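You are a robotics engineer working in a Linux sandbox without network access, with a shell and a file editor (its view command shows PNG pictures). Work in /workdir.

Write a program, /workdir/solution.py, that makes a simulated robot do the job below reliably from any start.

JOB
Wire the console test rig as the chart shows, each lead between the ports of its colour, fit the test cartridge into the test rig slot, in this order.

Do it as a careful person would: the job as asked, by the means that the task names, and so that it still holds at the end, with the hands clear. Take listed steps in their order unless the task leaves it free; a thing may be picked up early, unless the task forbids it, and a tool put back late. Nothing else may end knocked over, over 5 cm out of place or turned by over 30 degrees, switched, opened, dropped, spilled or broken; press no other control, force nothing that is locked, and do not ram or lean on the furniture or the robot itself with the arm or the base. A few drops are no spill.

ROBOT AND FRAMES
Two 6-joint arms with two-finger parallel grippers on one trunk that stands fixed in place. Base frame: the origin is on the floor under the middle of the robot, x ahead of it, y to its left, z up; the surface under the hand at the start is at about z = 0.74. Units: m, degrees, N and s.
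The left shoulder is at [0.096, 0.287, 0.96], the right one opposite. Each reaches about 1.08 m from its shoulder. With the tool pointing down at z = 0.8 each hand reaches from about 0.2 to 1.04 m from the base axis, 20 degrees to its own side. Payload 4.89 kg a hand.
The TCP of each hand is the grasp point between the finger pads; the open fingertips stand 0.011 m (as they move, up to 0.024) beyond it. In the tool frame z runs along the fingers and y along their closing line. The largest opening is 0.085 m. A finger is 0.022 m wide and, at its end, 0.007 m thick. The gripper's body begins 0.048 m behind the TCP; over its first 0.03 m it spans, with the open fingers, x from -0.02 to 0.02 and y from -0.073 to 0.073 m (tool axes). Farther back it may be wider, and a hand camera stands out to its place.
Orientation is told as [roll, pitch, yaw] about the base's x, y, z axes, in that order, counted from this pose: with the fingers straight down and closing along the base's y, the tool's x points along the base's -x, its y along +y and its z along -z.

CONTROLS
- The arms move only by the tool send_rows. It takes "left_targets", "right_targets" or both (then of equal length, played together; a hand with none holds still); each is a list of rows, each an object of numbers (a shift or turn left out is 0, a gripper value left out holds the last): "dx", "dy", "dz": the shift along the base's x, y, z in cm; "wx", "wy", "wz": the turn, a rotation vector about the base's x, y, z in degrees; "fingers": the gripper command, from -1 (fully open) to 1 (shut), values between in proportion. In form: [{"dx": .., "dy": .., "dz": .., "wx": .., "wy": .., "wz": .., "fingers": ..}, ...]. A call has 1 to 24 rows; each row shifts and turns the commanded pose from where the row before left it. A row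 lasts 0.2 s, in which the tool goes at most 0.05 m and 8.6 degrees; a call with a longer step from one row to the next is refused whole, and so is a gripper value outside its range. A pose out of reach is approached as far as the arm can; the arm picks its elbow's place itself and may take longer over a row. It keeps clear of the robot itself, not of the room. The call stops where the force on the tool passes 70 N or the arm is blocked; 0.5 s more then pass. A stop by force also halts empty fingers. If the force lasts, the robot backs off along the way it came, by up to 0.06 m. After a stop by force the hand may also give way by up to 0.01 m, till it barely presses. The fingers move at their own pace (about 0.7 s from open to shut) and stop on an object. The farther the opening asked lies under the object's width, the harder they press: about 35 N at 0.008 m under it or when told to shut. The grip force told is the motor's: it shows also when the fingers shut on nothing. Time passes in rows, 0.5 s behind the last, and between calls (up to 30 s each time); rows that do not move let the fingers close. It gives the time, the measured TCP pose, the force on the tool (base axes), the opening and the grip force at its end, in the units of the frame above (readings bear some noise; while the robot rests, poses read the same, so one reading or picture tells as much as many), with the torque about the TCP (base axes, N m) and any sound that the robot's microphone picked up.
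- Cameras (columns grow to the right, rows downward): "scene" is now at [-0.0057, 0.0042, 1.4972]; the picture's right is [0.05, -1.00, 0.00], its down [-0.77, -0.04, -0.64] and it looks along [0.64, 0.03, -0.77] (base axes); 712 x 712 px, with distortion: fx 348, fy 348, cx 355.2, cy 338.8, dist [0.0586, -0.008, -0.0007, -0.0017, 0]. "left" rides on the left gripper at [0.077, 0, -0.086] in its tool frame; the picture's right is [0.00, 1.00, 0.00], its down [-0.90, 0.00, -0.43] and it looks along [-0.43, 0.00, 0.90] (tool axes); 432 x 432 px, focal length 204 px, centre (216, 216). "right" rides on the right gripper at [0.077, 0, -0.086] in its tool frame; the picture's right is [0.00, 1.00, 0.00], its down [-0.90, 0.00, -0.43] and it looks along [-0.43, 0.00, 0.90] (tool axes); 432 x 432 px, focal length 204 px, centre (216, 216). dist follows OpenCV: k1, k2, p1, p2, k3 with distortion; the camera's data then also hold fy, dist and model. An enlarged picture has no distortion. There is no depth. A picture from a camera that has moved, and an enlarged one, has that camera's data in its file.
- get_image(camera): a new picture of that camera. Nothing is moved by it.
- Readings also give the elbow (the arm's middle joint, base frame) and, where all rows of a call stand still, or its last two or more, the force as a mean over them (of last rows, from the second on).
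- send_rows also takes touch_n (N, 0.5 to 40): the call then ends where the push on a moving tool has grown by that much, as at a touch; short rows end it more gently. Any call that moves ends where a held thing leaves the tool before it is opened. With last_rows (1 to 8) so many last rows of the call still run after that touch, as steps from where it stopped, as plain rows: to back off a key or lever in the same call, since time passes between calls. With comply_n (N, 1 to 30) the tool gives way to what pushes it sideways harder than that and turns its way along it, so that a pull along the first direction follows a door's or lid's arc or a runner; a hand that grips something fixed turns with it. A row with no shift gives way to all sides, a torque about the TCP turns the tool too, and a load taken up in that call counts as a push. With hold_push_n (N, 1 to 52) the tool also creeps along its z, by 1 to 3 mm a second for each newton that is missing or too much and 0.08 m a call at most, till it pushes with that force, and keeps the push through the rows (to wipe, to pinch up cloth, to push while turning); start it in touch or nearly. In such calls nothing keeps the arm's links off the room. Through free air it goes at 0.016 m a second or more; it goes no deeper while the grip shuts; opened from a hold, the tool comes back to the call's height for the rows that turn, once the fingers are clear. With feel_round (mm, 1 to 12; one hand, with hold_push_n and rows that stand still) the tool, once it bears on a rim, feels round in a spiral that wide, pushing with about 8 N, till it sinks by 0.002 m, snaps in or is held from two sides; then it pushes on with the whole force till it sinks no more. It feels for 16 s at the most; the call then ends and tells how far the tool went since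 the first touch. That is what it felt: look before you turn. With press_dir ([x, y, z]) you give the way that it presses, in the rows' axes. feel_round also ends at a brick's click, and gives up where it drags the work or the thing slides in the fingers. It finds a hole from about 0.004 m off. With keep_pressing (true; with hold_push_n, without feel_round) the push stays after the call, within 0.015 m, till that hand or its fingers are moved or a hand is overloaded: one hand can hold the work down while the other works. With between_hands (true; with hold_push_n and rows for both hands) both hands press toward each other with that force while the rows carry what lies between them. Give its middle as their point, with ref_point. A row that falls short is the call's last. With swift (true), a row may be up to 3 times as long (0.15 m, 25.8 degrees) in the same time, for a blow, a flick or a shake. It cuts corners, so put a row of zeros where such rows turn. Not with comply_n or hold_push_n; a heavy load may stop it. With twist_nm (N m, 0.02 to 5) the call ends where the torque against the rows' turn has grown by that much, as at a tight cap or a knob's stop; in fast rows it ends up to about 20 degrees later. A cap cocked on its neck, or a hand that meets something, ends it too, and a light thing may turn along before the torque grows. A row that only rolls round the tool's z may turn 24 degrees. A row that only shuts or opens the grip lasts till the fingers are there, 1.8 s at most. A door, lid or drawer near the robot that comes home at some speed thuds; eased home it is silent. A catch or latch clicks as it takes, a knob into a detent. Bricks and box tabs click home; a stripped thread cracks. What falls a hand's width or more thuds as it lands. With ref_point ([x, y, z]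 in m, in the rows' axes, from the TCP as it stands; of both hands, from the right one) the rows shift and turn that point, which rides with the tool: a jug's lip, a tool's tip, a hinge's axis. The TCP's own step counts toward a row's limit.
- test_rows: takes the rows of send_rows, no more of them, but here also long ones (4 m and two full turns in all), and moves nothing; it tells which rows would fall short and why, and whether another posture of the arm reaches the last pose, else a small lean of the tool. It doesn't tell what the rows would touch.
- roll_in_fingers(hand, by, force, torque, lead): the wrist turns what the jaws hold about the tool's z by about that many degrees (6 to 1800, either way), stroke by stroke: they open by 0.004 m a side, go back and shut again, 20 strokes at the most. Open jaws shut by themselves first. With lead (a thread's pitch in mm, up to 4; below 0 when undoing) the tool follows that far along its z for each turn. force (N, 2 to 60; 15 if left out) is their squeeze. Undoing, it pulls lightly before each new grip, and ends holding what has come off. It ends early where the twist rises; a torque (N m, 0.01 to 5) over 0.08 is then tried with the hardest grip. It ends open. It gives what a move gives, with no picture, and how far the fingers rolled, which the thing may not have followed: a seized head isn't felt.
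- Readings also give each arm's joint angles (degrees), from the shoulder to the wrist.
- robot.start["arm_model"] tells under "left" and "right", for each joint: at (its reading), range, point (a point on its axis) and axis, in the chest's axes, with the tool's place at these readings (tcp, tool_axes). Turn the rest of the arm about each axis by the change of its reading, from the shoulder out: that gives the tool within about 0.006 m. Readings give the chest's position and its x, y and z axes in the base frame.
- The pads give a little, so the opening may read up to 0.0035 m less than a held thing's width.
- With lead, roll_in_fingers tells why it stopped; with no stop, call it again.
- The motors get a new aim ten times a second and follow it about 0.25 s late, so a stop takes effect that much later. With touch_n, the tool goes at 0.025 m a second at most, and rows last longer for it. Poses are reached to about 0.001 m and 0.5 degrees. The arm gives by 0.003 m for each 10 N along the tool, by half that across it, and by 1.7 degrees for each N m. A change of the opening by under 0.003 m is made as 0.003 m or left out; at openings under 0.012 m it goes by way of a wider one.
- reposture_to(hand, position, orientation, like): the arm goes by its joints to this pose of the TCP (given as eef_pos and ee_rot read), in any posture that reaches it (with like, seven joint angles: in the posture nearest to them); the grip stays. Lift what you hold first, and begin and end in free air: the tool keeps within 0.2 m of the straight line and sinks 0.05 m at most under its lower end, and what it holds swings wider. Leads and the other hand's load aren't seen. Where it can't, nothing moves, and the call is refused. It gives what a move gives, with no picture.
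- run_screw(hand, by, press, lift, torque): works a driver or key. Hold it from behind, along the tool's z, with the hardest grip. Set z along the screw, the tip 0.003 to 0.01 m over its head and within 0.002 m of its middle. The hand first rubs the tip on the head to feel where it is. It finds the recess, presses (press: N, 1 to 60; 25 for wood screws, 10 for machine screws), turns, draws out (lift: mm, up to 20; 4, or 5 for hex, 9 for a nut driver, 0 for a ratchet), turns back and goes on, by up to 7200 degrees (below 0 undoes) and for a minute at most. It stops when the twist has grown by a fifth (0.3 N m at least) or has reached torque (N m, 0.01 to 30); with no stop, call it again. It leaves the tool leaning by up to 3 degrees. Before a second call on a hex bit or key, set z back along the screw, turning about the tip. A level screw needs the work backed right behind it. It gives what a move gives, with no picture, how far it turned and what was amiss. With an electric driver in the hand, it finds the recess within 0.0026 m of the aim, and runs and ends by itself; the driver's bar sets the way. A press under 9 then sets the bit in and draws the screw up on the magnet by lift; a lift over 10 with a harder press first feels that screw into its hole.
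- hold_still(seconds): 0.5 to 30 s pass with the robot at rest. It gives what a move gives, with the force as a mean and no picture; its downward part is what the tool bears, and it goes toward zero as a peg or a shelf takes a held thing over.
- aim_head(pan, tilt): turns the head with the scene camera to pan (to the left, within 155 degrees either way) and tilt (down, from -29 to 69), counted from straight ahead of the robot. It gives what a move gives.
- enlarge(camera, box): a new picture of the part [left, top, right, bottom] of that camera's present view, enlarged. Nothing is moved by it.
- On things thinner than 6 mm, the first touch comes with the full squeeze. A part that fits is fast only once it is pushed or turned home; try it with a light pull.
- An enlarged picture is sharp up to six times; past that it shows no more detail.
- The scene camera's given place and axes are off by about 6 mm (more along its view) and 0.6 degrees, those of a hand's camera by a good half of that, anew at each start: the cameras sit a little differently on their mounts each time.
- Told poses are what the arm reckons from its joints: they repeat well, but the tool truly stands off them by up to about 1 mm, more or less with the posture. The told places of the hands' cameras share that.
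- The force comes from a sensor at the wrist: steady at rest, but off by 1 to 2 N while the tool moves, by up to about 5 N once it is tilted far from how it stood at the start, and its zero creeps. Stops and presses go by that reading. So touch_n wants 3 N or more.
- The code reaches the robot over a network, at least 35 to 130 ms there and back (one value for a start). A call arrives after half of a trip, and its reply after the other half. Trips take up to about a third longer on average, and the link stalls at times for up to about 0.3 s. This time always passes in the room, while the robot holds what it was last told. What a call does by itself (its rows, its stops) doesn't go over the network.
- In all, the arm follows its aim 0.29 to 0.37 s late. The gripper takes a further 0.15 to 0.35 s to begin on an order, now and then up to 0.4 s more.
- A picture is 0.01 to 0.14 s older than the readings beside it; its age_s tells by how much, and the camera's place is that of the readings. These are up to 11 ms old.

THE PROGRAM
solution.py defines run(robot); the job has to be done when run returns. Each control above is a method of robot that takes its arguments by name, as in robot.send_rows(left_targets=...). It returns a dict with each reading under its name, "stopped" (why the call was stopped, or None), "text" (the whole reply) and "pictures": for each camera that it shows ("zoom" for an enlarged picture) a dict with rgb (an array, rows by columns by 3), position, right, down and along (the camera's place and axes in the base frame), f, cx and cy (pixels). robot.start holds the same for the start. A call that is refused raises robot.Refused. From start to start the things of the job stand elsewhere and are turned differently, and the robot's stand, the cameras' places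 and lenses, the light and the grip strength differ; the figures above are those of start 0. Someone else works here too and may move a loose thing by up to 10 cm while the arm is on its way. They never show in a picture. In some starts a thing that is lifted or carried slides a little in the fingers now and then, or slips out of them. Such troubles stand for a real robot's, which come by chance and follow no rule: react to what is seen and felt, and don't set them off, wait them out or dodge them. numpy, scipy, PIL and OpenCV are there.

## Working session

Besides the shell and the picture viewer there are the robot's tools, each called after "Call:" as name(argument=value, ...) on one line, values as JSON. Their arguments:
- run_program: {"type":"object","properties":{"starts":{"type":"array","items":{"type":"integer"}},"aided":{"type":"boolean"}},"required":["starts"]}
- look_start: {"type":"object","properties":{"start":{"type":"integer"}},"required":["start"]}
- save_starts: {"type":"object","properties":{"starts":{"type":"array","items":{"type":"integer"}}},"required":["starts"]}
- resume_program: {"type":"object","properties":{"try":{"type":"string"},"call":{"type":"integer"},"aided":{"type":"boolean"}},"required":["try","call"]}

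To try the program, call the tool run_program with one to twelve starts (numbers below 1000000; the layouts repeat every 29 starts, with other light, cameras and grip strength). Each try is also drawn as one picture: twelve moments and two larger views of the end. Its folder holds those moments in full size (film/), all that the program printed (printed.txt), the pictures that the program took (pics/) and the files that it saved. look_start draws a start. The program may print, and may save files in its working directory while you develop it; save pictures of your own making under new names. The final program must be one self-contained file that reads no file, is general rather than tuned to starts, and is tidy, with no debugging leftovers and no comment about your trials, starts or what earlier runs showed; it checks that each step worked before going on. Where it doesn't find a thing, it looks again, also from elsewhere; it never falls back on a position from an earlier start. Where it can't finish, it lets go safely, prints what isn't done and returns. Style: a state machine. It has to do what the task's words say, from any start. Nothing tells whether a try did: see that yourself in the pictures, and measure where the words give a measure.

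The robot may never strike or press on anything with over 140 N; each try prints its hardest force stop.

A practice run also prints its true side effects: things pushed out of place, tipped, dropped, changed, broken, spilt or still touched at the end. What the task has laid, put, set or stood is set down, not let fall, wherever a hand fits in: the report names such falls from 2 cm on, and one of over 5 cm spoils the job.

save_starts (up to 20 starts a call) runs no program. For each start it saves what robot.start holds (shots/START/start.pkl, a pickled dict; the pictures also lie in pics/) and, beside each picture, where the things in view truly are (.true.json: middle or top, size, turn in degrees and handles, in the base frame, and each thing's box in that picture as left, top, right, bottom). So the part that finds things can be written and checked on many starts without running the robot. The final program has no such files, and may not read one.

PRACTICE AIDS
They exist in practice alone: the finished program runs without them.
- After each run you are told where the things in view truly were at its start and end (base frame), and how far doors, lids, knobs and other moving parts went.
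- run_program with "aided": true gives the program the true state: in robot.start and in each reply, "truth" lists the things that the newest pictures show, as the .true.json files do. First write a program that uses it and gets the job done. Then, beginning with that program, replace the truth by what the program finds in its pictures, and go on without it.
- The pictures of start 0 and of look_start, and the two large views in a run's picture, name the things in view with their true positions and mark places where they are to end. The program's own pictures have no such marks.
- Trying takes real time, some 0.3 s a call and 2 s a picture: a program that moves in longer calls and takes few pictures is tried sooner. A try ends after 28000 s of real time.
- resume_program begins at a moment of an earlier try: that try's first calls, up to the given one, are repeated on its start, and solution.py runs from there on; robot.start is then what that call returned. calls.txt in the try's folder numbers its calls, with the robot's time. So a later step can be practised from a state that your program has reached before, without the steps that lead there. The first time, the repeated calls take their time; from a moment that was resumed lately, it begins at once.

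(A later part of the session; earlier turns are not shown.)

```bash
cd /workdir; cat dev/p5_hand.py dev/p5_z_grasp.py
```

```text
# ------------------------------------------------------------------ the hands

def fingertip(opening):
    """How far the fingertips stand beyond the TCP at an opening."""
    return FINGERTIP - FINGER_LINK + np.sqrt(FINGER_LINK ** 2 - (opening / 2 - 0.006) ** 2)


@cache
def tool_places(opening):
    """Places that fill the gripper at an opening, in the tool frame."""
    fingers, knuckles = opening / 2 + 0.016, min(opening / 2 + 0.039, 0.073)
    boxes = (((-0.011, -fingers, -0.016), (0.011, fingers, fingertip(opening))),
             ((-0.020, -knuckles, -0.045), (0.020, knuckles, fingertip(opening) - 0.040)), *TOOL_BODY)
    return np.vstack([box_points(box, 7) for box in boxes])


@dataclass
class Pose:
    """A pose of the TCP."""
    position: np.ndarray
    yaw: float = 0.0
    pitch: float = 0.0

    @property
    def axes(self):
        return tool_axes(self.yaw, self.pitch)

    def shifted(self, shift):
        return Pose(self.position + shift, self.yaw, self.pitch)

    def at_least(self, z):
        return self.shifted(max(z - self.position[2], 0.0) * Z)

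    def carries(self, places):
        """Where places given in the tool frame lie."""
        return self.position + places @ self.axes.T

    def backed_off(self, distance):
        return self.shifted(-distance * self.axes[:, 2])

    def clearance(self, boxes=RIG, opening=2 * PLUG_RADIUS):
        """How far the tool stands from the boxes."""
        places = self.carries(tool_places(opening))
        return min(np.linalg.norm(places - np.clip(places, *box), axis=1).min() for box in boxes)


def pose_with(tool_place, place, yaw, pitch):
    """The pose that brings a place in the tool frame to `place`."""
    return Pose(place - tool_axes(yaw, pitch) @ tool_place, yaw, pitch)


class Bump(Exception):
    """A move that should have been free has met something."""


class Hand:
    """One arm with its gripper and camera, and the rig frame as this arm measures it."""

    def __init__(self, robot, name):
        self.robot, self.name = robot, name
        self.side = 1 if name == "left" else -1
        self.reply = robot.start
        self.sounds = ""           # what was heard since this was last cleared
        self.frame, self.mount = Frame(), np.zeros(6)
        self.aim = position, axes = self.measured()
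        camera = View(robot.start["pictures"][name], self.frame)
        self.size, self.focal, self.centre = len(camera.rgb), camera.f, camera.centre + 0.5
        self.eye, self.eye_axes = (camera.position - position) @ axes, axes.T @ camera.axes

    # ---- readings

    def read(self, key):
        return np.array(self.reply[f"{self.name}_{key}"])

    def measured(self):
        """The TCP's measured position and axes."""
        axes = Rotation.from_euler("xyz", self.read("ee_rot"), degrees=True).as_matrix()
        return self.frame.to_rig(self.read("eef_pos")), self.frame.axes.T @ axes @ POINTING_DOWN

    def as_pose(self, position, axes):
        """A pose whose yaw is counted as far round as the wrist is turned."""
        yaw = np.degrees(np.arctan2(-axes[0, 1], axes[1, 1]))
        pitch = np.degrees(np.arctan2((turn(yaw).T @ axes)[0, 2], -axes[2, 2]))
        joints = self.read("joint angles")
        wrist = self.side * (joints[6] - joints[0]) - self.frame.yaw
        return Pose(position, wrist + wrap(yaw - wrist), pitch)

    @property
    def pose(self):
        """The commanded pose, which rows count from."""
        return self.as_pose(*self.aim)

    @property
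    def actual(self):
        return self.as_pose(*self.measured())

    @property
    def width(self):
        return float(self.read("gripper_width"))

    def set_frame(self, frame):
        position, axes = self.aim
        self.aim = frame.to_rig(self.frame.to_base(position)), frame.axes.T @ self.frame.axes @ axes
        self.frame = frame

    # ---- reach

    def bearing(self, pose):
        """The heading of the arm's plane (base frame), and how far out and up the wrist is in it."""
        wrist = self.frame.to_base(pose.carries(-0.242 * Z)) - point(0.06, 0.42 * self.side, 0.96)
        out = np.sqrt(max(wrist[0] ** 2 + wrist[1] ** 2 - 0.133 ** 2, 1e-6))
        heading = np.arctan2(wrist[1], wrist[0]) + self.side * np.arctan2(0.133, out)
        return np.degrees(heading), out, wrist[2]

    def reaches(self, pose):
        heading, out, up = self.bearing(pose)
        plane = turn(heading)
        link = unit(np.cross(self.frame.axes @ pose.axes[:, 2], plane[:, 1])) @ plane
        return np.hypot(out - 0.1 * link[0], up - 0.1 * link[2]) < 0.802

    def within_wrist_range(self, pose):
        """The pose, with its yaw turned by whole turns into the wrist's range."""
        middle = self.bearing(pose)[0] - self.frame.yaw
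        return Pose(pose.position, middle + wrap(pose.yaw - middle), pose.pitch)

    def leaning(self, tool_place, place, yaw, least_pitch):
        """The most upright pose in reach that brings a place in the tool frame to `place`."""
        poses = [pose_with(tool_place, place, yaw, pitch) for pitch in np.arange(least_pitch, 56.0, 5.0)]
        return next(filter(self.reaches, poses), poses[-1])

    # ---- moving

    def send(self, rows, **options):
        for first in range(0, len(rows), 24):
            self.reply = self.robot.send_rows(**{f"{self.name}_targets": rows[first:first + 24]}, **options)
            self.sounds += self.reply["text"].partition("heard:")[2].partition("\n")[0]
            if self.reply["stopped"]:
                return False
        return True

    def path(self, poses, speed, smoothing):
        """Poses, one to a row, along straight lines through the given ones."""
        corners = [np.r_[pose.position, pose.yaw, pose.pitch] for pose in (self.pose, *poses)]
        steps = [corners[0]] * (smoothing - 1)
        for start, end in zip(corners, corners[1:]):
            count = max(np.linalg.norm((end - start)[:3]) / (speed * ROW_TIME),
                        np.linalg.norm((end - start)[3:]) / 8.0, 1.0)
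            steps += list(np.linspace(start, end, int(np.ceil(count)) + 1)[1:])
        steps += [corners[-1]] * (smoothing - 1)
        means = np.lib.stride_tricks.sliding_window_view(steps, smoothing, axis=0).mean(axis=-1)
        return [Pose(mean[:3], *mean[3:]) for mean in means]

    def move(self, *poses, speed=0.22, smoothing=1, opening=None, **options):
        """Go through the poses. False if the call was stopped or fell short.

        A smoothing of several rows starts and ends gently and rounds the corners.
        Unless the move feels for a touch, it raises Bump where it meets something.
        """
        position, axes = start = self.aim
        rows = []
        for pose in self.path(poses, speed, smoothing):
            shift = self.frame.axes @ (pose.position - position) * 100
            spin = self.frame.axes @ Rotation.from_matrix(pose.axes @ axes.T).as_rotvec(degrees=True)
            rows.append(dict(zip(("dx", "dy", "dz", "wx", "wy", "wz"), map(float, np.r_[shift, spin]))))
            position, axes = pose.position, pose.axes
        if opening is not None:
            rows[0]["fingers"] = self.fingers(opening)
        finished = self.send(rows, **options)
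        reached, reached_axes = self.measured()
        on_course = Rotation.from_matrix(reached_axes @ axes.T).magnitude() < np.radians(3)
        feels = "touch_n" in options
        LOG('move', self.name, finished, self.reply['stopped'], reached - position, np.degrees(Rotation.from_matrix(reached_axes @ axes.T).magnitude()), poses[-1], options)
        if not feels and ("force" in (self.reply["stopped"] or "") or np.linalg.norm(self.read("force")) > 15):
            self.aim = reached, reached_axes
            raise Bump
        if finished and on_course and (feels or np.linalg.norm(reached - position) < 0.008):
            self.aim = position, axes
            return True
        if feels and on_course:
            line = unit(position - start[0])
            self.aim = start[0] + line * ((reached - start[0]) @ line), axes
        else:
            self.aim = reached, reached_axes
        return False

    def shift(self, shift, **options):
        return self.move(self.pose.shifted(shift), **options)

    def settle(self):
        """Let the arm come to rest, and count further rows from where it then is."""
        self.send([{"dx": 0.0}])
        LOG('settle', self.measured()[0] - self.aim[0], Rotation.from_matrix(self.measured()[1] @ self.aim[1].T).as_rotvec(degrees=True))
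        self.aim = self.measured()

    def touch_down(self, pose, opening):
        """Lower the open fingers gently till they stand on the bench at the pose. False if they end too high."""
        self.move(pose.shifted(0.014 * Z), speed=0.12, opening=opening)
        self.settle()
        self.move(pose.shifted(0.008 * Z), pose.shifted(-0.004 * Z), speed=0.015, touch_n=4)
        return self.actual.position[2] < pose.position[2] + 0.008

    def feel_in(self, way, force):
        """Press the held thing along a way, and feel round with it till it sinks in."""
        self.send([{"dx": 0.0}] * 5, hold_push_n=force, feel_round=5, press_dir=(self.frame.axes @ way).tolist())
        self.aim = self.measured()

    def is_fast(self, way_out):
        """Whether the held thing has snapped in, and holds against a light pull."""
        if "snap" not in self.sounds:
            return False
        self.sounds = ""
        if not self.reply["stopped"]:
            self.move(self.actual, speed=0.02)
        gave_way = self.shift(0.008 * way_out, speed=0.003, touch_n=4)
        return not gave_way and "pop" not in self.sounds

    def press_home(self, way):
        """Press a thing that is fast fully home, for the light pull may have eased it out a little."""
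        self.shift(0.014 * way, speed=0.008, touch_n=15)

    def travel(self, pose, **options):
        """Go to a pose by way of the free air over the rig and in front of the chart."""
        def way_out(end):
            way = [end.at_least(TRAVEL_Z)] if end.position[2] < TRAVEL_Z - 0.01 else []
            if end.position[0] > TRAVEL_X + 0.01 and abs(self.pose.position[1] - pose.position[1]) > 0.1:
                way.append(end.at_least(TRAVEL_Z).shifted((TRAVEL_X - end.position[0]) * X))
            return way

        return self.move(*filter(self.reaches, way_out(self.pose) + way_out(pose)[::-1]), pose, **options)

    def park(self):
        aside = Pose(self.frame.to_rig(point(0.42, 0.55 * self.side, 1.12)), -self.frame.yaw)
        self.move(self.pose.at_least(TRAVEL_Z), aside)

    @staticmethod
    def fingers(opening):
        return float(np.clip(1 - 2 * opening / MAX_OPENING, -1, 1))

    def grip(self, opening):
        self.send([{"fingers": self.fingers(opening)}])

    # ---- seeing

    def look(self, place, size):
        """An enlarged view, `size` pixels of the camera's picture wide, round a place."""
        position, axes = self.aim
        local = ((place - position) @ axes - self.eye) @ self.eye_axes - self.mount[:3]
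        middle = np.clip(self.centre + self.focal * local[:2] / local[2], size / 2, self.size - size / 2)
        box = [float(v) for v in np.r_[middle - size / 2, middle + size / 2]]
        picture = self.robot.enlarge(camera=self.name, box=box)["pictures"]["zoom"]
        return View(picture, self.frame, self.mount)

    def viewpoint(self, place, distance, yaw=0.0, least_pitch=0.0):
        """A pose from which the camera sees a place clear of the fingers."""
        return self.leaning(self.eye + distance * Z, place, yaw, least_pitch)

    def overview(self, place, distance):
        """A viewpoint over a place, as upright and as near to the distance as the rig allows."""
        poses = [self.viewpoint(place, distance + more, 0.0, pitch)
                 for pitch, more in product((0.0, 15.0, 30.0, 45.0), (0.0, 0.04))]
        return next((pose for pose in poses if pose.clearance(RIG, MAX_OPENING) > 0.015), poses[-1])


# ------------------------------------------------------------------ holding things

@dataclass
class Hold:
    """How a plug sits in the fingers."""
    front: np.ndarray      # the middle of its front face, in the tool frame
    level: float           # the tool's pitch at which it is level

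    @classmethod
    def of(cls, plug, pose):
        return cls((plug.front - pose.position) @ pose.axes, pose.pitch - plug.pitch)

    @classmethod
    def usual(cls, pitch):
        """The hold of a plug that lay flat while the fingers stood on the bench."""
        lean = np.radians(pitch)
        depth = FINGERTIP - (PLUG_RADIUS - FINGER_WIDTH / 2 * np.sin(lean)) / np.cos(lean)
        return cls(depth * Z + GRIP_BEHIND * tool_axes(0.0, pitch)[0], pitch)

    def plug(self, pose):
        return Plug(pose.carries(self.front), pose.yaw, pose.pitch - self.level)

    def pose(self, front, yaw=0.0, nose_up=0.0):
        return pose_with(self.front, front, yaw, self.level + nose_up)


@dataclass
class Grasp:
    """A way to take the cartridge, and to stand it on one of its narrow sides."""
    pose: Pose
    width: float           # of the cartridge between the fingers
    foot: np.ndarray       # the middle of that side, in the tool frame
    level: float           # the tool's pitch at which that side is down
    slot_yaw: float        # the tool's yaw at which the cartridge goes into the slot; None if it can't

    @property
    def opening(self):
        return min(self.width + 0.014, MAX_OPENING)

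    def standing(self, place, yaw):
        return pose_with(self.foot, place, yaw, self.level)


def ways_to_turn(cartridge):
    """Ways to take the cartridge and bring it nearer to upright, the best first.

    Each is the tool's yaw, its pitch at taking and at standing, the cartridge's axis between
    the fingers, and the axis that is to point up, with its sign.
    """
    ways = []
    for (closing, upward), side, sign in product(((0, 2), (1, 2), (0, 1), (2, 1)), (1, -1), (1, -1)):
        across = side * cartridge.axes[:, closing]
        if abs(across[2]) > 0.35:
            continue
        yaw = np.degrees(np.arctan2(-across[0], across[1]))
        ahead, _, up = sign * cartridge.axes[:, upward] @ turn(yaw)
        lean = np.degrees(np.arctan2(-ahead, up))
        if abs(lean) < 3:
            lean = 0.0
        turns_left = 1 if upward == 1 else 2 if sign < 0 and cartridge.label_seen else 0
        for level in range(-50, 51, 5):
            if abs(lean + level) <= 55:
                fits_slot = cartridge.label_seen and (closing, turns_left, level) == (0, 0, 0)
                cost = (turns_left, not fits_slot, max(abs(level), abs(lean + level)) + abs(yaw) / 90)
                slot_yaw = -90.0 * side if fits_slot else None
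                ways.append((cost, (yaw, lean + level, level, closing, upward, sign, slot_yaw)))
    return [way for _, way in sorted(ways, key=lambda entry: entry[0])]


def grasps(cartridge, hand):
    """The grasps that the hand can make clear of the rig and the bench, the best first."""
    for yaw, pitch, level, closing, upward, sign, slot_yaw in ways_to_turn(cartridge):
        along = tool_axes(yaw, pitch)[:, 2]
        width = CARTRIDGE_SIZE[closing]
        entry = cartridge.middle - along / abs(2 * along @ cartridge.axes / CARTRIDGE_SIZE).max()
        foot = cartridge.middle - sign * cartridge.axes[:, upward] * CARTRIDGE_SIZE[upward] / 2
        for depth in np.arange(0.021, 0.003 if closing else 0.011, -0.002):
            pose = hand.within_wrist_range(pose_with(fingertip(width) * Z, entry + depth * along, yaw, pitch))
            grasp = Grasp(pose, width, (foot - pose.position) @ pose.axes * (1, 0, 1), level, slot_yaw)
            if not (hand.reaches(pose) and hand.reaches(pose.backed_off(0.05))):
                break
            if min(pose.backed_off(back).clearance(WIRED_RIG, grasp.opening) for back in (0.0, 0.02, 0.04)) > 0.003:
                yield grasp
                break
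```

```bash
cd /workdir; sed -n 1,400p dev/p6_job.py
```

```text
# ------------------------------------------------------------------ the job

LANE_X = -0.080            # leads are carried and laid along this strip in front of the rig
HANG_Z = 1.100             # a lead that is held this high hangs clear of the bench
OVERHANG = 0.080           # it hangs down this far behind the front of a plug that is held level
HOVER_Z = 0.815            # a plug that is held this high passes over the seated ones
LANDING = 0.235            # a laid lead's free plug ends about this far from the seated one
PLUG_GRIP = (0.009, 0.0145)        # the opening reads between these on a plug
MOST_PIVOT = 9.0           # a plug that seems to have turned farther in the fingers is misread
MAX_TURNS = 14             # how often the work on one lead, or on the cartridge, may be taken up
FREE_SPOT = point(0.040, 0.520, BENCH_Z)       # beside the rig, and clear once the leads are wired


@dataclass
class Lead:
    """What is known of one lead."""
    colour: str
    seated: list = field(default_factory=list)     # the ports (their y) in which its plugs sit
    layings: list = field(default_factory=list)    # the ways (first port and trail) in which it was laid
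    reached: list = field(default_factory=list)    # the places at which a hand has gone for its plugs
    place: np.ndarray = None                       # roughly where a loose plug of it lies
    turns: int = 0                                 # how often the work on it was taken up
    hindrance: float = 0.0                         # how much other leads were seen to be in its way
    cord_grips: int = 0                            # how often it was to be taken by its cord

    @property
    def least_pitch(self):
        """The gripper has to lean back farther from the taller units: the monitor and the supply."""
        return {"blue": 15.0, "black": 8.0}.get(self.colour, 5.0)

    @property
    def free_ports(self):
        return [y for y in PORTS[self.colour] if y not in self.seated]

    def tries_at(self, plug):
        """How often a hand has gone for a plug where it now lies."""
        return sum(np.linalg.norm(plug.front - place) < 0.01 for place in self.reached)


class Job:
    """The state machine. Each state is a method that does one step and returns the next state."""

    def __init__(self, robot):
        self.robot = robot
        self.hands = Hand(robot, "left"), Hand(robot, "right")
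        self.leads = [Lead(colour) for colour in ("blue", "red", "white", "yellow", "black")]
        self.scene_frame = Frame()
        self.hand = None           # the hand at work; the other one is parked
        self.lead = None           # the lead at work
        self.plug = None           # its plug that is to be taken
        self.footing = None        # where the fingers can stand to take it
        self.hold = None           # how it sits in the fingers
        self.port = None           # the y of the port that it goes to
        self.trail = 1             # the side of that port (1: left) on which the rest of the lead lies
        self.pushes = 0            # how often it has been pushed in vain
        self.hidden = set()        # the ports that could not be seen with a plug in hand
        self.redone = []           # the ports whose plugs looked loose, once for each try to put them in anew
        self.doubts = []           # the colours of the leads with a plug that looks loose even so
        self.cartridge_place = np.mean(STORED_CARTRIDGE, axis=0)
        self.cartridge = None      # its pose as last seen
        self.grasp = None          # how it sits in the fingers
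        self.cartridge_turns = 0
        self.surveys = 0
        self.bumps = 0
        self.trouble = None

    def run(self):
        state = self.survey
        while state:
            LOG('state', state.__name__, self)
            try:
                state = state()
            except Bump:
                state = None if state == self.give_up else self.back_off
            except self.robot.Refused as refusal:
                state = None if state == self.give_up else self.fail(f"a call was refused ({refusal})")

    def fail(self, trouble):
        self.trouble = trouble
        return self.give_up

    def use(self, hand):
        """Make a hand the one at work (or none), with the other one out of the way."""
        if self.hand and self.hand is not hand:
            self.hand.park()
        self.hand = hand

    def hand_for(self, *poses):
        """A hand that reaches the poses, if possible the one at work, else the nearer one."""
        able = [hand for hand in self.hands if all(map(hand.reaches, poses))]
        if self.hand in able:
            return self.hand
        return min(able or self.hands, key=lambda hand: hand.bearing(poses[0])[1])

    # ---- finding the rig

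    def scene_view(self, place, size):
        """An enlarged view of the head's camera round a place. Both hands should be parked."""
        whole = View(self.robot.get_image(camera="scene")["pictures"]["scene"], self.scene_frame)
        middle = np.clip(whole.project(place), size / 2, len(whole.rgb) - size / 2)
        box = [float(v) for v in np.r_[middle - size / 2, middle + size / 2]]
        return View(self.robot.enlarge(camera="scene", box=box)["pictures"]["zoom"], self.scene_frame)

    def survey(self):
        """Find the rig roughly with the head's camera."""
        self.surveys += 1
        if self.surveys > 4:
            return self.fail("the rig was not found")
        for hand in self.hands:
            hand.park()
        self.hand, self.scene_frame = None, Frame()
        for attempt, (pan, x, size) in enumerate(((0, 0.68, 320), (0, 0.68, 240), (15, 0.6, 400), (-15, 0.8, 400))):
            if attempt:
                self.robot.aim_head(pan=pan, tilt=48)
            frame = find_rig(self.scene_view(point(x, x * np.tan(np.radians(pan)), PORT_Z), size))
            if frame:
                self.scene_frame = frame
                return self.calibrate
        return self.survey

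    def calibrate(self):
        """With each hand, measure the rig's place and the camera's mount from views of the ports."""
        for hand in self.hands:
            self.use(hand)
            hand.set_frame(self.scene_frame)
            sightings = self.sight_ports() if self.sight_rig() else []
            if len(sightings) < 6:
                return self.survey
            frame, mount, misses = adjust(hand.frame, sightings)
            LOG('calib', hand.name, frame, mount, misses)
            if np.median(misses) > 0.0008:
                return self.survey
            hand.set_frame(frame)
            hand.mount = mount
            hand.grip(WIDE_OPENING)
        self.spot_leads()
        return self.choose_lead

    def sight_rig(self):
        """Find the rig roughly with the hand's camera. False if it was not found."""
        hand, middle = self.hand, port_at(0.015)
        for distance, pitch in ((0.26, 25), (0.32, 20), (0.24, 35)):
            hand.travel(hand.viewpoint(middle, distance, 0.0, pitch), opening=MAX_OPENING)
            frame = find_rig(hand.look(middle, 300))
            if frame:
                hand.set_frame(hand.frame.then(frame))
                return True
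        return False

    def sight_ports(self):
        """Sightings (picture, port y, pixel) of the ports from several sides."""
        hand, sightings = self.hand, []
        for y, yaw, pitch in ((0.0, 0, 45), (0.1, -35, 30), (0.1, 35, 30), (-0.05, 0, 20)):
            middle = port_at(y * hand.side + 0.02)
            hand.move(hand.viewpoint(middle, 0.22, yaw * hand.side, pitch).shifted(-0.02 * X))
            view = hand.look(middle, 240)
            found = [(port, find_port(view, port)) for ports in PORTS.values() for port in ports]
            sightings += [(view.picture, port, pixel) for port, pixel in found if pixel is not None]
        return sightings

    def spot_leads(self):
        """Note roughly where the leads' loose plugs lie, with the head's camera."""
        self.use(None)
        places = [point(0.08, y, BENCH_Z) for y in (0.5, 0.0, -0.5)]
        plans = [Plan(self.scene_view(place, 220), place, half=360) for place in places]
        for lead in self.leads:
            plugs = [plug for plan in plans for plug in plan.plugs(lead.colour, 0.6)] if lead.free_ports else []
            if plugs:
                lead.place = max(plugs, key=lambda plug: plug.score).front
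            LOG('spot', lead.colour, lead.place)

    def sight_slot(self):
        """Measure the rig's place anew by the slot, seen from above. False if that was not found."""
        hand = self.hand
        for distance, leeway in ((0.22, 0.015), (0.30, 0.11), (0.25, 0.015)):
            hand.travel(hand.viewpoint(SLOT, distance))
            frame = find_slot(hand.look(SLOT, (0.12 + 2 * leeway) * hand.focal / distance), leeway)
            LOG('slot', leeway, frame and (frame.to_base(SLOT) - SLOT, frame.yaw))
            if frame:
                self.scene_frame = self.scene_frame.then(frame)
                for each in self.hands:
                    each.set_frame(each.frame.then(frame))
                if leeway < 0.02:
                    return True
        return False

    def back_off(self):
        """The hand has met something: set down what it holds, and see whether the rig has shifted."""
        self.bumps += 1
        if self.bumps > 4:
            return self.fail("the hand keeps running into something")
        self.empty_hand()
        is_begun = self.hand and any(lead.seated for lead in self.leads)
        return self.choose_lead if is_begun and self.sight_slot() else self.survey

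    def empty_hand(self):
        if self.hold:
            self.put_down()
        if self.grasp:
            self.stand_cartridge()

    # ---- taking a plug

    def choose_lead(self):
        """Take up the first lead that is not yet wired."""
        self.lead = next((lead for lead in self.leads if lead.free_ports), None)
        if not self.lead:
            return self.check_wiring
        self.lead.turns += 1
        if self.lead.turns > MAX_TURNS:
            return self.fail(f"the {self.lead.colour} lead could not be plugged in")
        return self.find_plug

    def search_places(self):
        """Places at which to look for the lead's loose plugs, the likeliest first."""
        if self.lead.place is not None:
            yield self.lead.place
        self.spot_leads()
        if self.lead.place is not None:
            yield self.lead.place
        if not self.lead.seated:
            for side in (1, -1):
                for x, y in ((0.22, 0.50), (0.02, 0.56), (-0.18, 0.54), (LANE_X, 0.30), (LANE_X, 0.08)):
                    yield point(x, y * side, LYING_Z)

    def look_down(self, place):
        """A plan of the bench round a place, from a hand's camera."""
        middle = open_place(place)
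        self.use(self.hand_for(Pose(middle + 0.15 * Z), *self.port_poses()))
        self.hand.travel(self.hand.overview(middle, 0.23 if self.lead.seated else 0.28), opening=WIDE_OPENING)
        return Plan(self.hand.look(middle + 0.02 * X, 230), middle)

    def search_plans(self):
        """Plans of each likely place in turn, and of where the lead's cord runs from there."""
        for place in self.search_places():
            plan = self.look_down(place - (0.02 if self.lead.seated else 0.085) * X)
            yield plan
            farther = plan.way_on(self.lead.colour)
            if farther is not None:
                yield self.look_down(farther)

    def find_plug(self):
        """Look down on the lead till a loose plug is found, and choose the one to take."""
        lead = self.lead
        for plan in self.search_plans():
            plugs = [plug for plug in plan.plugs(lead.colour) if plug.score > SURE]
            LOG('found', plugs, plan)
            if plugs:
                break
        else:
            return self.lay_anew()
        lead.place = plugs[0].front
        plugs = [plug for plug in plugs if self.hold_for(plug)]
        self.plug = max(plugs, key=lambda plug: self.ease(plug, plan), default=None)
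        self.footing = self.plug and plan.footing(self.plug, lead.colour)
        if not lead.seated and self.give_way(plan):
            return self.choose_lead
        was_moved = len(lead.layings) > 2 if lead.seated else lead.cord_grips > 0
        is_last_resort = was_moved or lead.turns > MAX_TURNS / 2
        is_promising = self.plug and lead.tries_at(self.plug) < 2 and (self.footing or is_last_resort)
        return self.sight_plug if is_promising else self.lay_anew()

    def lay_anew(self):
        """No plug can be taken where it lies: move the lead by its seated plug, or else by its cord."""
        if not self.lead.seated:
            return self.take_cord
        self.port = self.lead.seated[0]
        return self.unplug

    def port_poses(self):
        """Poses that the hand needs to put the lead's second plug in; none for the first."""
        if not self.lead.seated:
            return []
        y = self.lead.free_ports[0]
        return [Hold.usual(15.0).pose(port_at(y)), Pose(point(LANE_X, y, HOVER_Z), 80.0, 10.0)]

    def give_way(self, plan):
        """Put the lead behind a less hindered loose lead that is in its way. False if there is none."""
        lead, on_top = self.lead, plan.lead_across(self.lead.colour)
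        hindrance = bool(on_top) + (10 * self.footing[0] if self.footing else 2)
        lead.hindrance = max(lead.hindrance, hindrance)
        near = np.linalg.norm(plan.places - lead.place, axis=-1) < 0.04
        for other in self.leads:
            is_far = other.place is not None and np.linalg.norm(other.place - lead.place) > 0.35
            if other.seated or is_far:
                continue
            in_the_way = other.colour == on_top or (not self.footing and plan.pieces(other.colour)[near].sum() > 100)
            if in_the_way and other.hindrance < hindrance:
                self.leads.remove(other)
                self.leads.insert(self.leads.index(lead), other)
                return True
        return False

    def hold_for(self, plug, least_pitch=None):
        """The most upright hold with which the hand can take a plug, or None."""
        if least_pitch is None:
            least_pitch = self.lead.least_pitch + max(plug.pitch, 0.0)
        for pitch in np.arange(least_pitch, 41.0, 5.0):
            pose = self.grasp_pose(plug, Hold.usual(pitch))
            if all(self.hand.reaches(pose.shifted(z * Z)) for z in (0.0, 0.05)) and self.has_room(pose):
                return Hold.usual(pitch)
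        return None

    def has_room(self, pose):
        """Whether the gripper stands clear of the rig and of the seated plugs."""
        return pose.clearance((*RIG, *(SEATED_PLUGS[y] for lead in self.leads for y in lead.seated))) > 0.003

    def grasp_pose(self, plug, hold):
        return self.hand.within_wrist_range(hold.pose(point(*plug.front[:2], LYING_Z), plug.yaw))

    def ease(self, plug, plan):
        """Untried plugs with room beside them are the easiest to take, then those nearer a free port."""
        back, opening = plan.footing(plug, self.lead.colour) or (0.06, 0.0)
        return ((opening - back) / 2 - 0.03 * self.lead.tries_at(plug)
                - 0.0003 * self.hold_for(plug).level - 0.01 * abs(plug.front[1] - self.lead.free_ports[0]))

    def sight_plug(self):
        """Stand the hand over the plug and measure it from close by."""
        hand, colour = self.hand, self.lead.colour
        self.lead.reached.append(self.plug.front)
        hand.travel(self.grasp_pose(self.plug, self.hold_for(self.plug)).shifted(0.05 * Z))
        view = hand.look(self.plug.at(-0.012), 110)
        plug = next(filter(self.hold_for, fits_on_bench(self.plug, colour, view)), None)
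        LOG('close', self.plug, plug or self.plug, plug is not None, True, view)
        self.plug = plug
        return self.take_plug if plug else self.choose_lead

    def take_plug(self):
        """Stand the fingers on the bench beside the plug and grip it.

        Where something lies too near, they come down farther back and slide forward.
        """
        hand, plug = self.hand, self.plug
        pose = self.grasp_pose(plug, self.hold_for(plug))
        back, opening = self.footing or (0.0, NARROW_OPENING)
        if not self.has_room(pose.shifted(-back * turn(plug.yaw)[:, 0])):
            back, opening = 0.0, NARROW_OPENING
        landing = pose.shifted(-back * turn(plug.yaw)[:, 0])
        if not hand.touch_down(landing, opening):
            return self.let_go
        if back:
            gliding_z = max(hand.actual.position[2], pose.position[2]) + 0.0005
            hand.move(landing.at_least(gliding_z))
            hand.grip(NARROW_OPENING + 0.001)
            hand.move(pose.at_least(gliding_z), speed=0.015, touch_n=10)
        hand.grip(0.0)
        self.hold = Hold.of(plug, hand.actual)
        self.hold.front[1] = 0.0
        self.pushes = 0
        LOG('gripped', plug, (back, opening), hand.actual.position - pose.position, hand.width, self.hold)
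        if not self.holds_plug():
            return self.let_go
        return self.raise_plug if self.lead.seated else self.lay_lead

    def raise_plug(self):
        """Lift the second plug of a lead over the seated ones."""
        self.port = self.lead.free_ports[0]
        self.trail = np.sign(self.lead.seated[0] - self.port)
        self.hand.shift((HOVER_Z + 0.015 - self.hold.plug(self.hand.pose).front[2]) * Z, speed=0.12)
        return self.check_hold

    def holds_plug(self):
        return PLUG_GRIP[0] < self.hand.width < PLUG_GRIP[1]

    def put_down(self):
        """Set down on the bench whatever the fingers hold, and let go."""
        hand = self.hand
        if 0.002 < hand.width < PLUG_GRIP[1]:
            pose = hand.pose
            if pose.position[2] > BOARD_Z + FINGERTIP:
                y = self.lead.seated[0] - 0.2 * self.trail if self.lead.seated else pose.position[1]
                pose = self.hold.pose(point(LANE_X, y, LYING_Z), -60 * self.trail)
                hand.move(pose.at_least(hand.pose.position[2]), pose.shifted(0.02 * Z), speed=0.12)
                hand.move(pose.shifted(0.005 * Z), pose.shifted(-0.003 * Z), speed=0.012, touch_n=4)
            self.lead.place = pose.position
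        return self.let_go()

    def let_go(self):
        """Open the fingers and draw them clear."""
        self.hand.grip(WIDE_OPENING)
        self.hand.shift(0.05 * Z - 0.01 * X, speed=0.08)
        self.hold = None
        return self.choose_lead

    # ---- laying a lead

    def choose_port(self):
        """Choose the first plug's port, and the side on which the free plug lands clear of wired leads."""
        wired = [PORTS[lead.colour] for lead in self.leads if not lead.free_ports]

        def cost(choice):
            port, trail = choice
            landing = port + trail * LANDING
            room = min([max(landing - left, right - landing) for left, right in wired] + [0.045])
            has_to_cross = (sum(PORTS[self.lead.colour]) - 2 * port) * trail < 0
            reached = (self.hand.reaches(self.hold.pose(port_at(port)))
                       and self.hand.reaches(Pose(point(LANE_X, port + 0.05 * trail, HOVER_Z), -80.0 * trail, 10.0))
                       and self.hand.reaches(self.hanging(LANE_X, landing)))
            LOG('choice', choice, room, reached)
```

```bash
cd /workdir; sed -n 400,760p dev/p6_job.py; cat dev/tail.py
```

```text
            LOG('choice', choice, room, reached)
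            return (-max(room, 0.0) + 0.01 * has_to_cross - 0.005 * trail + (not reached)
                    + 0.006 * self.lead.layings.count(choice))

        self.port, self.trail = min(product(self.lead.free_ports, (1, -1)), key=cost)
        self.lead.layings.append((self.port, self.trail))

    def hanging(self, x, y, z=HANG_Z):
        """A pose in which the held plug is at y and z, and the rest of its lead hangs down at x."""
        for nose_up in np.arange(0.0, 60.0 - self.hold.level, 5.0):
            pose = self.hold.pose(point(x + OVERHANG * np.cos(np.radians(nose_up)) ** 2, y, z), 0.0, nose_up)
            if self.hand.reaches(pose):
                break
        return pose

    def lift_lead(self):
        """Lift the held lead clear of the bench, and of the board if it lies beside that. Gives its y."""
        hand = self.hand
        x, y, _ = self.hold.plug(hand.pose).at(-0.1)
        if x > BOARD[0][0] - 0.1 and abs(y) > BOARD[1][1] - 0.1:
            y = np.sign(y) * max(abs(y), BOARD[1][1] + 0.06)
        hand.move(hand.pose.shifted(0.05 * Z), self.hanging(x, y), speed=0.16, smoothing=5)
        return y

    def lay_lead(self):
        """Lift the lead clear, carry it round the board and draw its free end along the lane."""
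        hand = self.hand
        self.choose_port()
        y = self.lift_lead()
        lane = LANE_X - (0.025, 0.045, 0.01)[(len(self.lead.layings) - 1) % 3]
        laying = [self.hanging(lane, self.port + self.trail * beside, z)
                  for beside, z in ((0.31, HANG_Z), (0.30, 1.02), (0.21, 0.98), (0.12, 0.91))]
        if self.holds_plug():
            hand.move(self.hanging(lane, y), laying[0], smoothing=5)
        if not self.holds_plug():
            return self.recover
        self.lead.place = point(LANE_X - 0.02, self.port + LANDING * self.trail, LYING_Z)
        LOG('hang', self)
        hand.move(*laying[1:], speed=0.1, smoothing=3)
        return self.check_hold

    def take_cord(self):
        """Look for a free stretch of the loose lead's cord, and grip that."""
        lead = self.lead
        lead.cord_grips += 1
        if lead.cord_grips > 3:
            return self.fail(f"no {lead.colour} plug could be found and taken")
        for plan in self.search_plans():
            holds = [(stretch, self.hold_for(stretch, 0.0)) for stretch in plan.stretches(lead.colour)]
            holds = [(stretch, hold) for stretch, hold in holds if hold]
            LOG('stretches', len(holds))
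            if holds:
                break
        else:
            return self.choose_lead
        stretch, self.hold = min(holds, key=lambda pair: pair[1].level)
        hand, pose = self.hand, self.grasp_pose(stretch, self.hold)
        hand.travel(pose.shifted(0.05 * Z))
        if not hand.touch_down(pose, WIDE_OPENING):
            return self.let_go
        hand.grip(0.0)
        LOG('cord', pose, hand.width, hand.actual.position - pose.position)
        return self.spread_lead if hand.width > 0.001 else self.let_go

    def spread_lead(self):
        """Lift the lead by its cord and lay it out beside the rig, held aslant so that its plugs land apart."""
        hand = self.hand
        beside, yaw = (BOARD[1][1] + 0.065) * hand.side, 70.0 * hand.side
        y = self.lift_lead()
        LOG('cord', hand.width)
        carrying = [Pose(point(x, beside, HANG_Z), yaw) for x in (LANE_X, 0.04)]
        laying = [Pose(point(x, beside, z), yaw)
                  for x, z in ((0.04, 0.95), (-0.04, 0.85), (-0.11, BENCH_Z + FINGERTIP + 0.012))]
        hand.move(self.hanging(LANE_X, y), *carrying, smoothing=5)
        hand.move(*laying, speed=0.1, smoothing=3)
        LOG('cord', hand.width)
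        self.put_down()
        self.lead.place = point(0.04, beside, LYING_Z)
        return self.choose_lead

    def recover(self):
        """The plug has left the fingers: look for it where it fell."""
        if not self.lead.seated:
            self.lead.place = point(*self.hand.pose.position[:2], LYING_Z) - 0.04 * X
        self.hand.move(self.hand.pose.at_least(TRAVEL_Z), opening=WIDE_OPENING)
        self.hold = None
        return self.choose_lead

    # ---- putting a plug in

    def check_hold(self):
        """Point the plug along the lane, where the bench is behind it, and see how it sits."""
        hand, colour = self.hand, self.lead.colour
        place = point(LANE_X, self.port + 0.03 * self.trail, HOVER_Z)
        pitch = np.clip(self.hold.level - 15.0, 10.0, 25.0)
        hand.move(pose_with(self.hold.front, place, -80.0 * self.trail, pitch), speed=0.12)
        if not self.holds_plug():
            return self.recover
        guess = self.hold.plug(hand.actual)
        view = hand.look(guess.at(-0.015), 80)
        fits = fit_ends(guess, colour, view), fit_plug(guess, colour, view, (0.003, 0.001, 1.0))[0]
        likely = [fit for fit in fits if abs(fit.pitch - guess.pitch) < MOST_PIVOT]
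        plug = next((fit for fit in likely if support(fit, colour, view) >= 0), None)
        LOG('inhand', guess, plug or guess, plug is not None, plug is fits[0], view, self)
        if plug:
            self.hold = Hold.of(plug, hand.actual)
        elif self.lead.turns < MAX_TURNS / 2:
            return self.put_down
        stands_out = self.hold.pose(port_at(self.port)).clearance() > 0.001
        return self.sight_port if stands_out else self.put_down

    def sight_port(self):
        """See the port from close by, for the rig may have shifted. If cords hide it, go by the slot."""
        hand, port = self.hand, port_at(self.port)
        for side, higher in ((1, 0.0), (-1, 0.0), (1, 0.07)):
            beside = point(-0.045, self.port + 0.06 * side * self.trail, HOVER_Z + higher)
            hand.move(pose_with(self.hold.front, beside, 0.0, 20.0), speed=0.12)
            view = hand.look(port, 90)
            pixel = find_port(view, self.port)
            LOG('port', None if pixel is None else view.at_height(pixel, PORT_Z) - port)
            if pixel is not None:
                hand.set_frame(hand.frame.then(Frame(view.at_height(pixel, PORT_Z) - port)))
                return self.push_plug
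        if self.port in self.hidden:
            return self.push_plug
        self.hidden.add(self.port)
        self.put_down()
        return self.choose_lead if self.sight_slot() else self.survey

    def push_plug(self):
        """Push the plug home: straight at first, and after a miss by feel. Then try it with a light pull."""
        hand = self.hand
        port, pin = port_at(self.port), PIN_LENGTH[self.lead.colour]
        nose_up = (1.0, 4.0, 8.0)[self.pushes]
        tip = self.hold.front + pin * tool_axes(0.0, self.hold.level)[0]

        def tip_at(x):
            return pose_with(tip, port + x * X, 0.0, self.hold.level + nose_up)

        before = tip_at(-0.012)
        hand.move(before.shifted((HOVER_Z - PORT_Z) * Z), before, speed=0.08)
        hand.settle()
        hand.move(tip_at(-0.003), speed=0.03)
        if not self.holds_plug():
            return self.recover
        hand.sounds = ""
        if self.pushes:
            hand.feel_in(X, 24)
        else:
            hand.move(tip_at(pin + 0.012), speed=0.008, touch_n=22)
        LOG('pushed', hand.sounds, self.hold.plug(hand.actual).front - port, hand.read('force'), self)
        if hand.is_fast(-X):
            hand.press_home(X)
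            LOG('pressed', mm(self.hold.plug(hand.actual).front - port), hand.read('force'), hand.sounds)
            self.lead.seated.append(self.port)
            return self.let_go
        hand.shift(-(pin + 0.012) * X, speed=0.03)
        hand.shift((HOVER_Z - PORT_Z) * Z, speed=0.08)
        self.pushes += 1
        return self.check_hold if self.pushes < 3 else self.put_down

    def unplug(self):
        """Draw the plug out of its port, to put it in anew."""
        lead = self.lead
        self.hold, self.pushes = Hold.usual(lead.least_pitch), 0
        pose = self.hold.pose(port_at(self.port))
        self.use(self.hand_for(pose))
        hand = self.hand
        hand.travel(pose.shifted(0.03 * Z), opening=WIDE_OPENING)
        hand.move(pose, touch_n=5)
        hand.grip(0.0)
        is_hindered = hand.actual.position[2] > pose.position[2] + 0.005 or hand.width > PLUG_GRIP[1]
        LOG('unplug', hand.actual.position - pose.position, hand.width)
        if is_hindered:
            return self.let_go
        lead.seated.remove(self.port)
        if not self.holds_plug():
            return self.recover
        hand.shift(-(PIN_LENGTH[lead.colour] + 0.02) * X, speed=0.02)
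        return self.raise_plug if lead.seated else self.lay_lead

    def check_wiring(self):
        """Look down on the plugs, and put in anew any that stands out or shows its pin."""
        self.doubts = []
        for middle in sorted((0.25, 0.10, -0.07, -0.23), key=lambda y: -y * self.hand.side):
            place = port_at(middle) - 0.03 * X
            self.use(self.hand_for(Pose(port_at(middle) + 0.18 * Z)))
            self.hand.travel(self.hand.viewpoint(place, 0.26))
            view = self.hand.look(place, 140)
            plugs = [(lead, y, gap_at_port(y, lead.colour, view))
                     for lead in self.leads for y in lead.seated if abs(y - middle) < 0.07]
            least = np.clip(min(gap for _, _, gap in plugs), 0.0, 0.005)
            LOG('wiring', view, middle, [gap for _, _, gap in plugs])
            for lead, y in ((lead, y) for lead, y, gap in plugs if gap > least + 0.004 or shows_pin(y, view)):
                if self.redone.count(y) < 2:
                    self.lead, self.port, lead.place = lead, y, point(LANE_X, y, LYING_Z)
                    self.redone.append(y)
                    return self.unplug
                self.doubts.append(lead.colour)
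        return self.find_cartridge

    # ---- the cartridge

    def cartridge_places(self):
        """Places at which to look for the cartridge, the likeliest first."""
        yield self.cartridge_place
        self.use(None)
        view = self.scene_view(point(0.0, 0.25, PORT_Z), 300)
        pixels = cartridge_pixels(view)
        if pixels is not None:
            yield view.at_height(pixels.mean(axis=0), PORT_Z)
        for x, y in ((0.08, 0.50), (0.12, 0.28), (0.12, 0.05), (-0.10, 0.10), (-0.10, 0.40)):
            yield point(x, y, PORT_Z)

    def find_cartridge(self):
        """Measure the slot, then look down on likely places till the cartridge is seen."""
        self.cartridge_turns += 1
        if self.cartridge_turns > MAX_TURNS:
            return self.fail("the cartridge could not be fitted")
        hand = self.hands[0]
        self.use(hand)
        self.sight_slot()
        for place in self.cartridge_places():
            self.use(hand)
            hand.travel(hand.overview(place, 0.28), opening=MAX_OPENING)
            view = hand.look(place, 260)
            pixels = cartridge_pixels(view)
            if pixels is not None:
                self.cartridge_place = view.at_height(pixels.mean(axis=0), 0.81)
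                return self.sight_cartridge
        return self.find_cartridge if self.cartridge_turns < 3 else self.fail("the cartridge was not found")

    def sight_cartridge(self):
        """Look at the cartridge from above and from its sides, till its pose and its label are seen."""
        hand, place = self.hand, self.cartridge_place
        views, self.cartridge = [], None
        for yaw, pitch in ((0, 0), (90, 35), (0, 35), (-90, 35), (-150, 30), (150, 30)):
            pose = hand.viewpoint(place, 0.22, yaw, pitch)
            if not hand.reaches(pose) or pose.clearance(WIRED_RIG, MAX_OPENING) < 0.02:
                continue
            hand.travel(pose)
            view = hand.look(place, 170)
            if cartridge_pixels(view) is not None:
                views.append(view)
                self.cartridge = fit_cartridge(views) if len(views) > 1 else None
            if self.cartridge:
                place = self.cartridge.middle
                if self.cartridge.label_seen:
                    break
        self.cartridge_place = place
        LOG('cartridge', self.cartridge)
        return self.take_cartridge if self.cartridge else self.find_cartridge

    def standing_pose(self, grasp):
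        """A pose in which the hand can stand the cartridge on the free spot, or None."""
        for yaw in (0, -45, 45, -90, 90, -135, 135):
            pose = grasp.standing(FREE_SPOT, yaw)
            poses = pose, pose.backed_off(0.05), pose.at_least(TRAVEL_Z)
            if all(map(self.hand.reaches, poses)) and pose.clearance(WIRED_RIG, grasp.opening) > 0.006:
                return pose
        return None

    def take_cartridge(self):
        """Grip the cartridge by its top if it stands upright; else so that it can be turned."""
        hand = self.hand
        grasp = next(filter(self.standing_pose, grasps(self.cartridge, hand)), None)
        LOG('grasp', grasp)
        if not grasp:
            return self.fail("the fingers can't get at the cartridge")
        hand.travel(grasp.pose.backed_off(0.05), opening=grasp.opening)
        if not self.cartridge.shows_in(hand.look(self.cartridge.middle, 200)):
            return self.find_cartridge
        hand.settle()
        if not hand.move(grasp.pose, touch_n=4):
            hand.move(hand.pose.backed_off(0.002))
        hand.grip(0.0)
        self.grasp = grasp
        short = (grasp.pose.position - hand.actual.position) @ grasp.pose.axes[:, 2]
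        LOG('taken', hand.width, short)
        if not self.holds_cartridge() or short > 0.008:
            return self.release_cartridge(self.find_cartridge)
        grasp.foot = (grasp.pose.carries(grasp.foot) - hand.actual.position) @ hand.actual.axes * (1, 0, 1)
        return self.stand_cartridge if grasp.slot_yaw is None else self.push_cartridge

    def holds_cartridge(self):
        return abs(self.hand.width - self.grasp.width) < 0.004

    def release_cartridge(self, next_state):
        """Open the fingers and draw them clear, then go on with the given state."""
        hand = self.hand
        hand.grip(self.grasp.opening)
        hand.move(hand.pose.backed_off(0.05), speed=0.06)
        self.cartridge_place = hand.pose.carries(0.09 * Z)
        self.cartridge_place[2] = PORT_Z
        self.grasp = None
        return next_state

    def stand_cartridge(self):
        """Stand the cartridge on the bench beside the rig, to take it anew from there."""
        hand, pose = self.hand, self.standing_pose(self.grasp)
        hand.travel(pose.shifted(0.025 * Z), speed=0.1)
        if self.holds_cartridge():
            hand.move(pose.shifted(-0.008 * Z), speed=0.01, touch_n=4)
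        return self.release_cartridge(self.find_cartridge)

    def push_cartridge(self):
        """Carry the cartridge to the slot and push it home: straight at first, and after a miss by feel."""
        hand, grasp = self.hand, self.grasp
        over = hand.within_wrist_range(grasp.standing(SLOT + 0.02 * Z, grasp.slot_yaw))
        lifted = hand.pose.shifted(0.02 * Z).at_least(over.position[2])
        hand.move(lifted, Pose(lifted.position, over.yaw), over, speed=0.1)
        if not self.holds_cartridge():
            return self.release_cartridge(self.find_cartridge)
        hand.settle()
        hand.move(over)
        hand.sounds = ""
        hand.move(over.shifted(-(0.02 + SLOT_DEPTH + 0.009) * Z), speed=0.01, touch_n=24)
        LOG('cpush', hand.sounds, hand.actual.carries(grasp.foot) - SLOT, hand.read('force'))
        if "snap" not in hand.sounds and self.holds_cartridge():
            hand.move(hand.actual.shifted(0.003 * Z), speed=0.02)
            hand.feel_in(-Z, 26)
            LOG('cfeel', hand.sounds, hand.actual.carries(grasp.foot) - SLOT, hand.read('force'))
        if hand.is_fast(Z):
            hand.press_home(-Z)
            LOG('cpressed', mm(hand.actual.carries(grasp.foot) - SLOT), hand.read('force'), hand.sounds)
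            return self.release_cartridge(self.check_cartridge)
        hand.move(over, speed=0.03)
        return self.stand_cartridge if self.holds_cartridge() else self.release_cartridge(self.find_cartridge)

    def check_cartridge(self):
        """See from the front that the cartridge stands in the slot and shows its label."""
        fitted = Cartridge(SLOT + (CARTRIDGE_SIZE[2] / 2 - SLOT_DEPTH) * Z, np.eye(3))
        for pitch in (35, 50):
            self.hand.travel(self.hand.viewpoint(fitted.middle, 0.24, 0.0, pitch), opening=MAX_OPENING)
            contrast = fitted.label_contrast(self.hand.look(fitted.middle, 130))
            LOG('label', contrast)
            if contrast > 0.35:
                return self.finish
        return self.find_cartridge

    # ---- the end

    def finish(self):
        self.use(None)
        print("Done: the rig is wired and the cartridge is fitted.")
        for colour in self.doubts:
            print(f"Not confirmed: a plug of the {colour} lead still looks loose.")

    def give_up(self):
        """Tell what is left, let go safely and clear the hands away."""
        left = [f"the {lead.colour} lead" for lead in self.leads if lead.free_ports] + ["the cartridge"]
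        print(f"Stopped, as {self.trouble}. Not done: {', '.join(left)}.")
        self.empty_hand()
        self.use(None)


def run(robot):
    Job(robot).run()


# ======== dev logging
import pickle, traceback
RECORD = []
TRUTH = [None]
np.set_printoptions(precision=4, suppress=True, linewidth=200)
class Spy:
    def __init__(s, robot): s._r = robot; s.start = robot.start; s.Refused = robot.Refused; s.n = 0; s.t = 0; s.texts = []
    def __getattr__(s, name):
        f = getattr(s._r, name)
        def call(**kw):
            r = f(**kw); s.n += 1; s.t = r.get('time_s', s.t)
            if r.get('truth') and r.get('pictures'): TRUTH[0] = r['truth']
            if 'heard' in r['text']: note('heard', r['text'].partition('heard:')[2].strip().split('\n')[0][:40])
            if r.get('stopped') and 'as was asked' not in r['stopped']: note('STOP', r['stopped'][:200])
            s.texts.append((s.n, name, r['text']))
            return r
        return call
SPY = [None]; JOB = [None]; LINES = []
def note(*a):
    LINES.append(f'{SPY[0].n:3d} {SPY[0].t:5.1f} ' + ' '.join(str(x) for x in a))
def mm(v): return str((np.asarray(v) * 1000).round(1))
def true_plugs(hand, colour):
    out = []
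    for t in TRUTH[0] or []:
        if 'plug' in t['name']:
            p = Plug(hand.frame.to_rig(np.array(t['centre'])), wrap(t['yaw'] + 90 - hand.frame.yaw), t['tilt'] - 90)
            for q in (p, Plug(p.front, wrap(p.yaw + 180), p.pitch)):
                out.append(Plug(q.at((0.036 - PIN_LENGTH[colour]) / 2), q.yaw, q.pitch))
    return out
def versus(plug):
    j = JOB[0]; T = true_plugs(j.hand, j.lead.colour)
    if not T: return ''
    t = min(T, key=lambda t: np.linalg.norm(t.front - plug.front))
    return f'err{mm((plug.front - t.front) @ turn(plug.yaw))} dyaw {wrap(plug.yaw - t.yaw):.1f} dpitch {plug.pitch - t.pitch:.1f} (true {t.pitch})'
def P(p): return f'({p.front[0]:.3f},{p.front[1]:.3f},{p.front[2]:.4f} y{p.yaw:.0f} p{p.pitch:.1f} s{p.score:.2f})'
def slim(v): return dict(position=v.picture['position'], frame=(JOB[0].hand.frame.origin, JOB[0].hand.frame.yaw), mount=JOB[0].hand.mount)
def PP(p): return (p.front.copy(), p.yaw, p.pitch)
def LOG(kind, *a):
    j = JOB[0]
    if kind == 'state':
        JOB[0] = j = a[1]; note('==', a[0], j.lead.colour if j.lead else '', j.hand.name if j.hand else '')
    elif kind == 'move':
        if (not a[1] and 'touch_n' not in a[6]) or (a[1] and np.linalg.norm(a[3]) > 0.003): note('MOVE', a[0], a[1], mm(a[3]), round(a[4], 1), a[5])
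    elif kind == 'settle': note('settle', mm(a[0]), a[1].round(1))
    elif kind == 'calib': note('calib', a[0], a[1].origin, round(a[1].yaw, 2), mm(a[2]), len(a[3]), mm([np.median(a[3]), a[3].max()]))
    elif kind == 'spot': note('spot', a[0], a[1])
    elif kind == 'found':
        note('found', [P(p) + ' room ' + ('%.0f/%.0f' % tuple(np.array(a[1].footing(p, j.lead.colour)) * 1000) if a[1].footing(p, j.lead.colour) else '0/0') for p in a[0]], a[1].lead_across(j.lead.colour))
        RECORD.append(dict(kind=kind, colour=j.lead.colour, view=slim(a[1].view), plugs=[PP(p) for p in a[0]], truth=[PP(p) for p in true_plugs(j.hand, j.lead.colour)], middle=a[1].places[200, 200]))
    elif kind == 'close':
        note('close', P(a[1]), round(a[2], 2), round(a[3], 2), versus(a[1]))
        RECORD.append(dict(kind=kind, colour=j.lead.colour, view=slim(a[4]), guess=PP(a[0]), truth=[PP(p) for p in true_plugs(j.hand, j.lead.colour)]))
    elif kind == 'gripped': note('gripped', versus(a[0]), 'footing', mm(a[1]), 'off', mm(a[2]), 'w', a[3], 'hold', mm(a[4].front), round(a[4].level, 1))
    elif kind == 'inhand':
        note('inhand moved', mm((a[1].front - a[0].front) @ turn(a[0].yaw)), f'p {a[1].pitch - a[0].pitch:.1f} ({a[1].pitch:.1f})', round(a[2], 2), round(a[3], 2), versus(a[1]), 'w', j.hand.width, 'port', j.port, j.trail)
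        RECORD.append(dict(kind=kind, colour=j.lead.colour, view=slim(a[4]), guess=PP(a[0]), truth=[PP(p) for p in true_plugs(j.hand, j.lead.colour)]))
    elif kind == 'port': note('port', None if a[0] is None else mm(a[0]))
    elif kind == 'pushed': note('pushed', a[0], mm(a[1]), a[2])
    elif kind == 'wiring': note('gaps', mm(a[2])); RECORD.append(dict(kind=kind, view=slim(a[0]), middle=a[1], truth=[(t['name'], j.hand.frame.to_rig(np.array(t['centre']))) for t in TRUTH[0] or [] if 'plug' in t['name']]))
    elif kind == 'cartridge':
        t = [(j.hand.frame.to_rig(np.array(t['centre'])), t['tilt']) for t in TRUTH[0] or [] if 'cartridge' in t['name']]
        note(kind, a[0] and (a[0].middle, a[0].axes.T.round(2).tolist(), a[0].label_seen), t)
    elif kind in ('cand', 'hang', 'collar', 'choice'): pass
    else: note(kind, *a)
def run(robot):
    SPY[0] = Spy(robot)
    try:
        globals().get('Trial', Job)(SPY[0]).run()
    except Exception:
        traceback.print_exc(); LINES.append(traceback.format_exc())
    finally:
        open('log.txt', 'w').write('\n'.join(LINES) + '\n'); pickle.dump((RECORD, SPY[0].texts), open('out.pkl', 'wb'))
        states = [l.split()[3] for l in LINES if ' == ' in l]
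        print({s: states.count(s) for s in ('survey', 'find_plug', 'sight_plug', 'take_plug', 'push_plug', 'put_down', 'recover', 'unplug', 'back_off', 'find_cartridge', 'stand_cartridge') if s in states})
```

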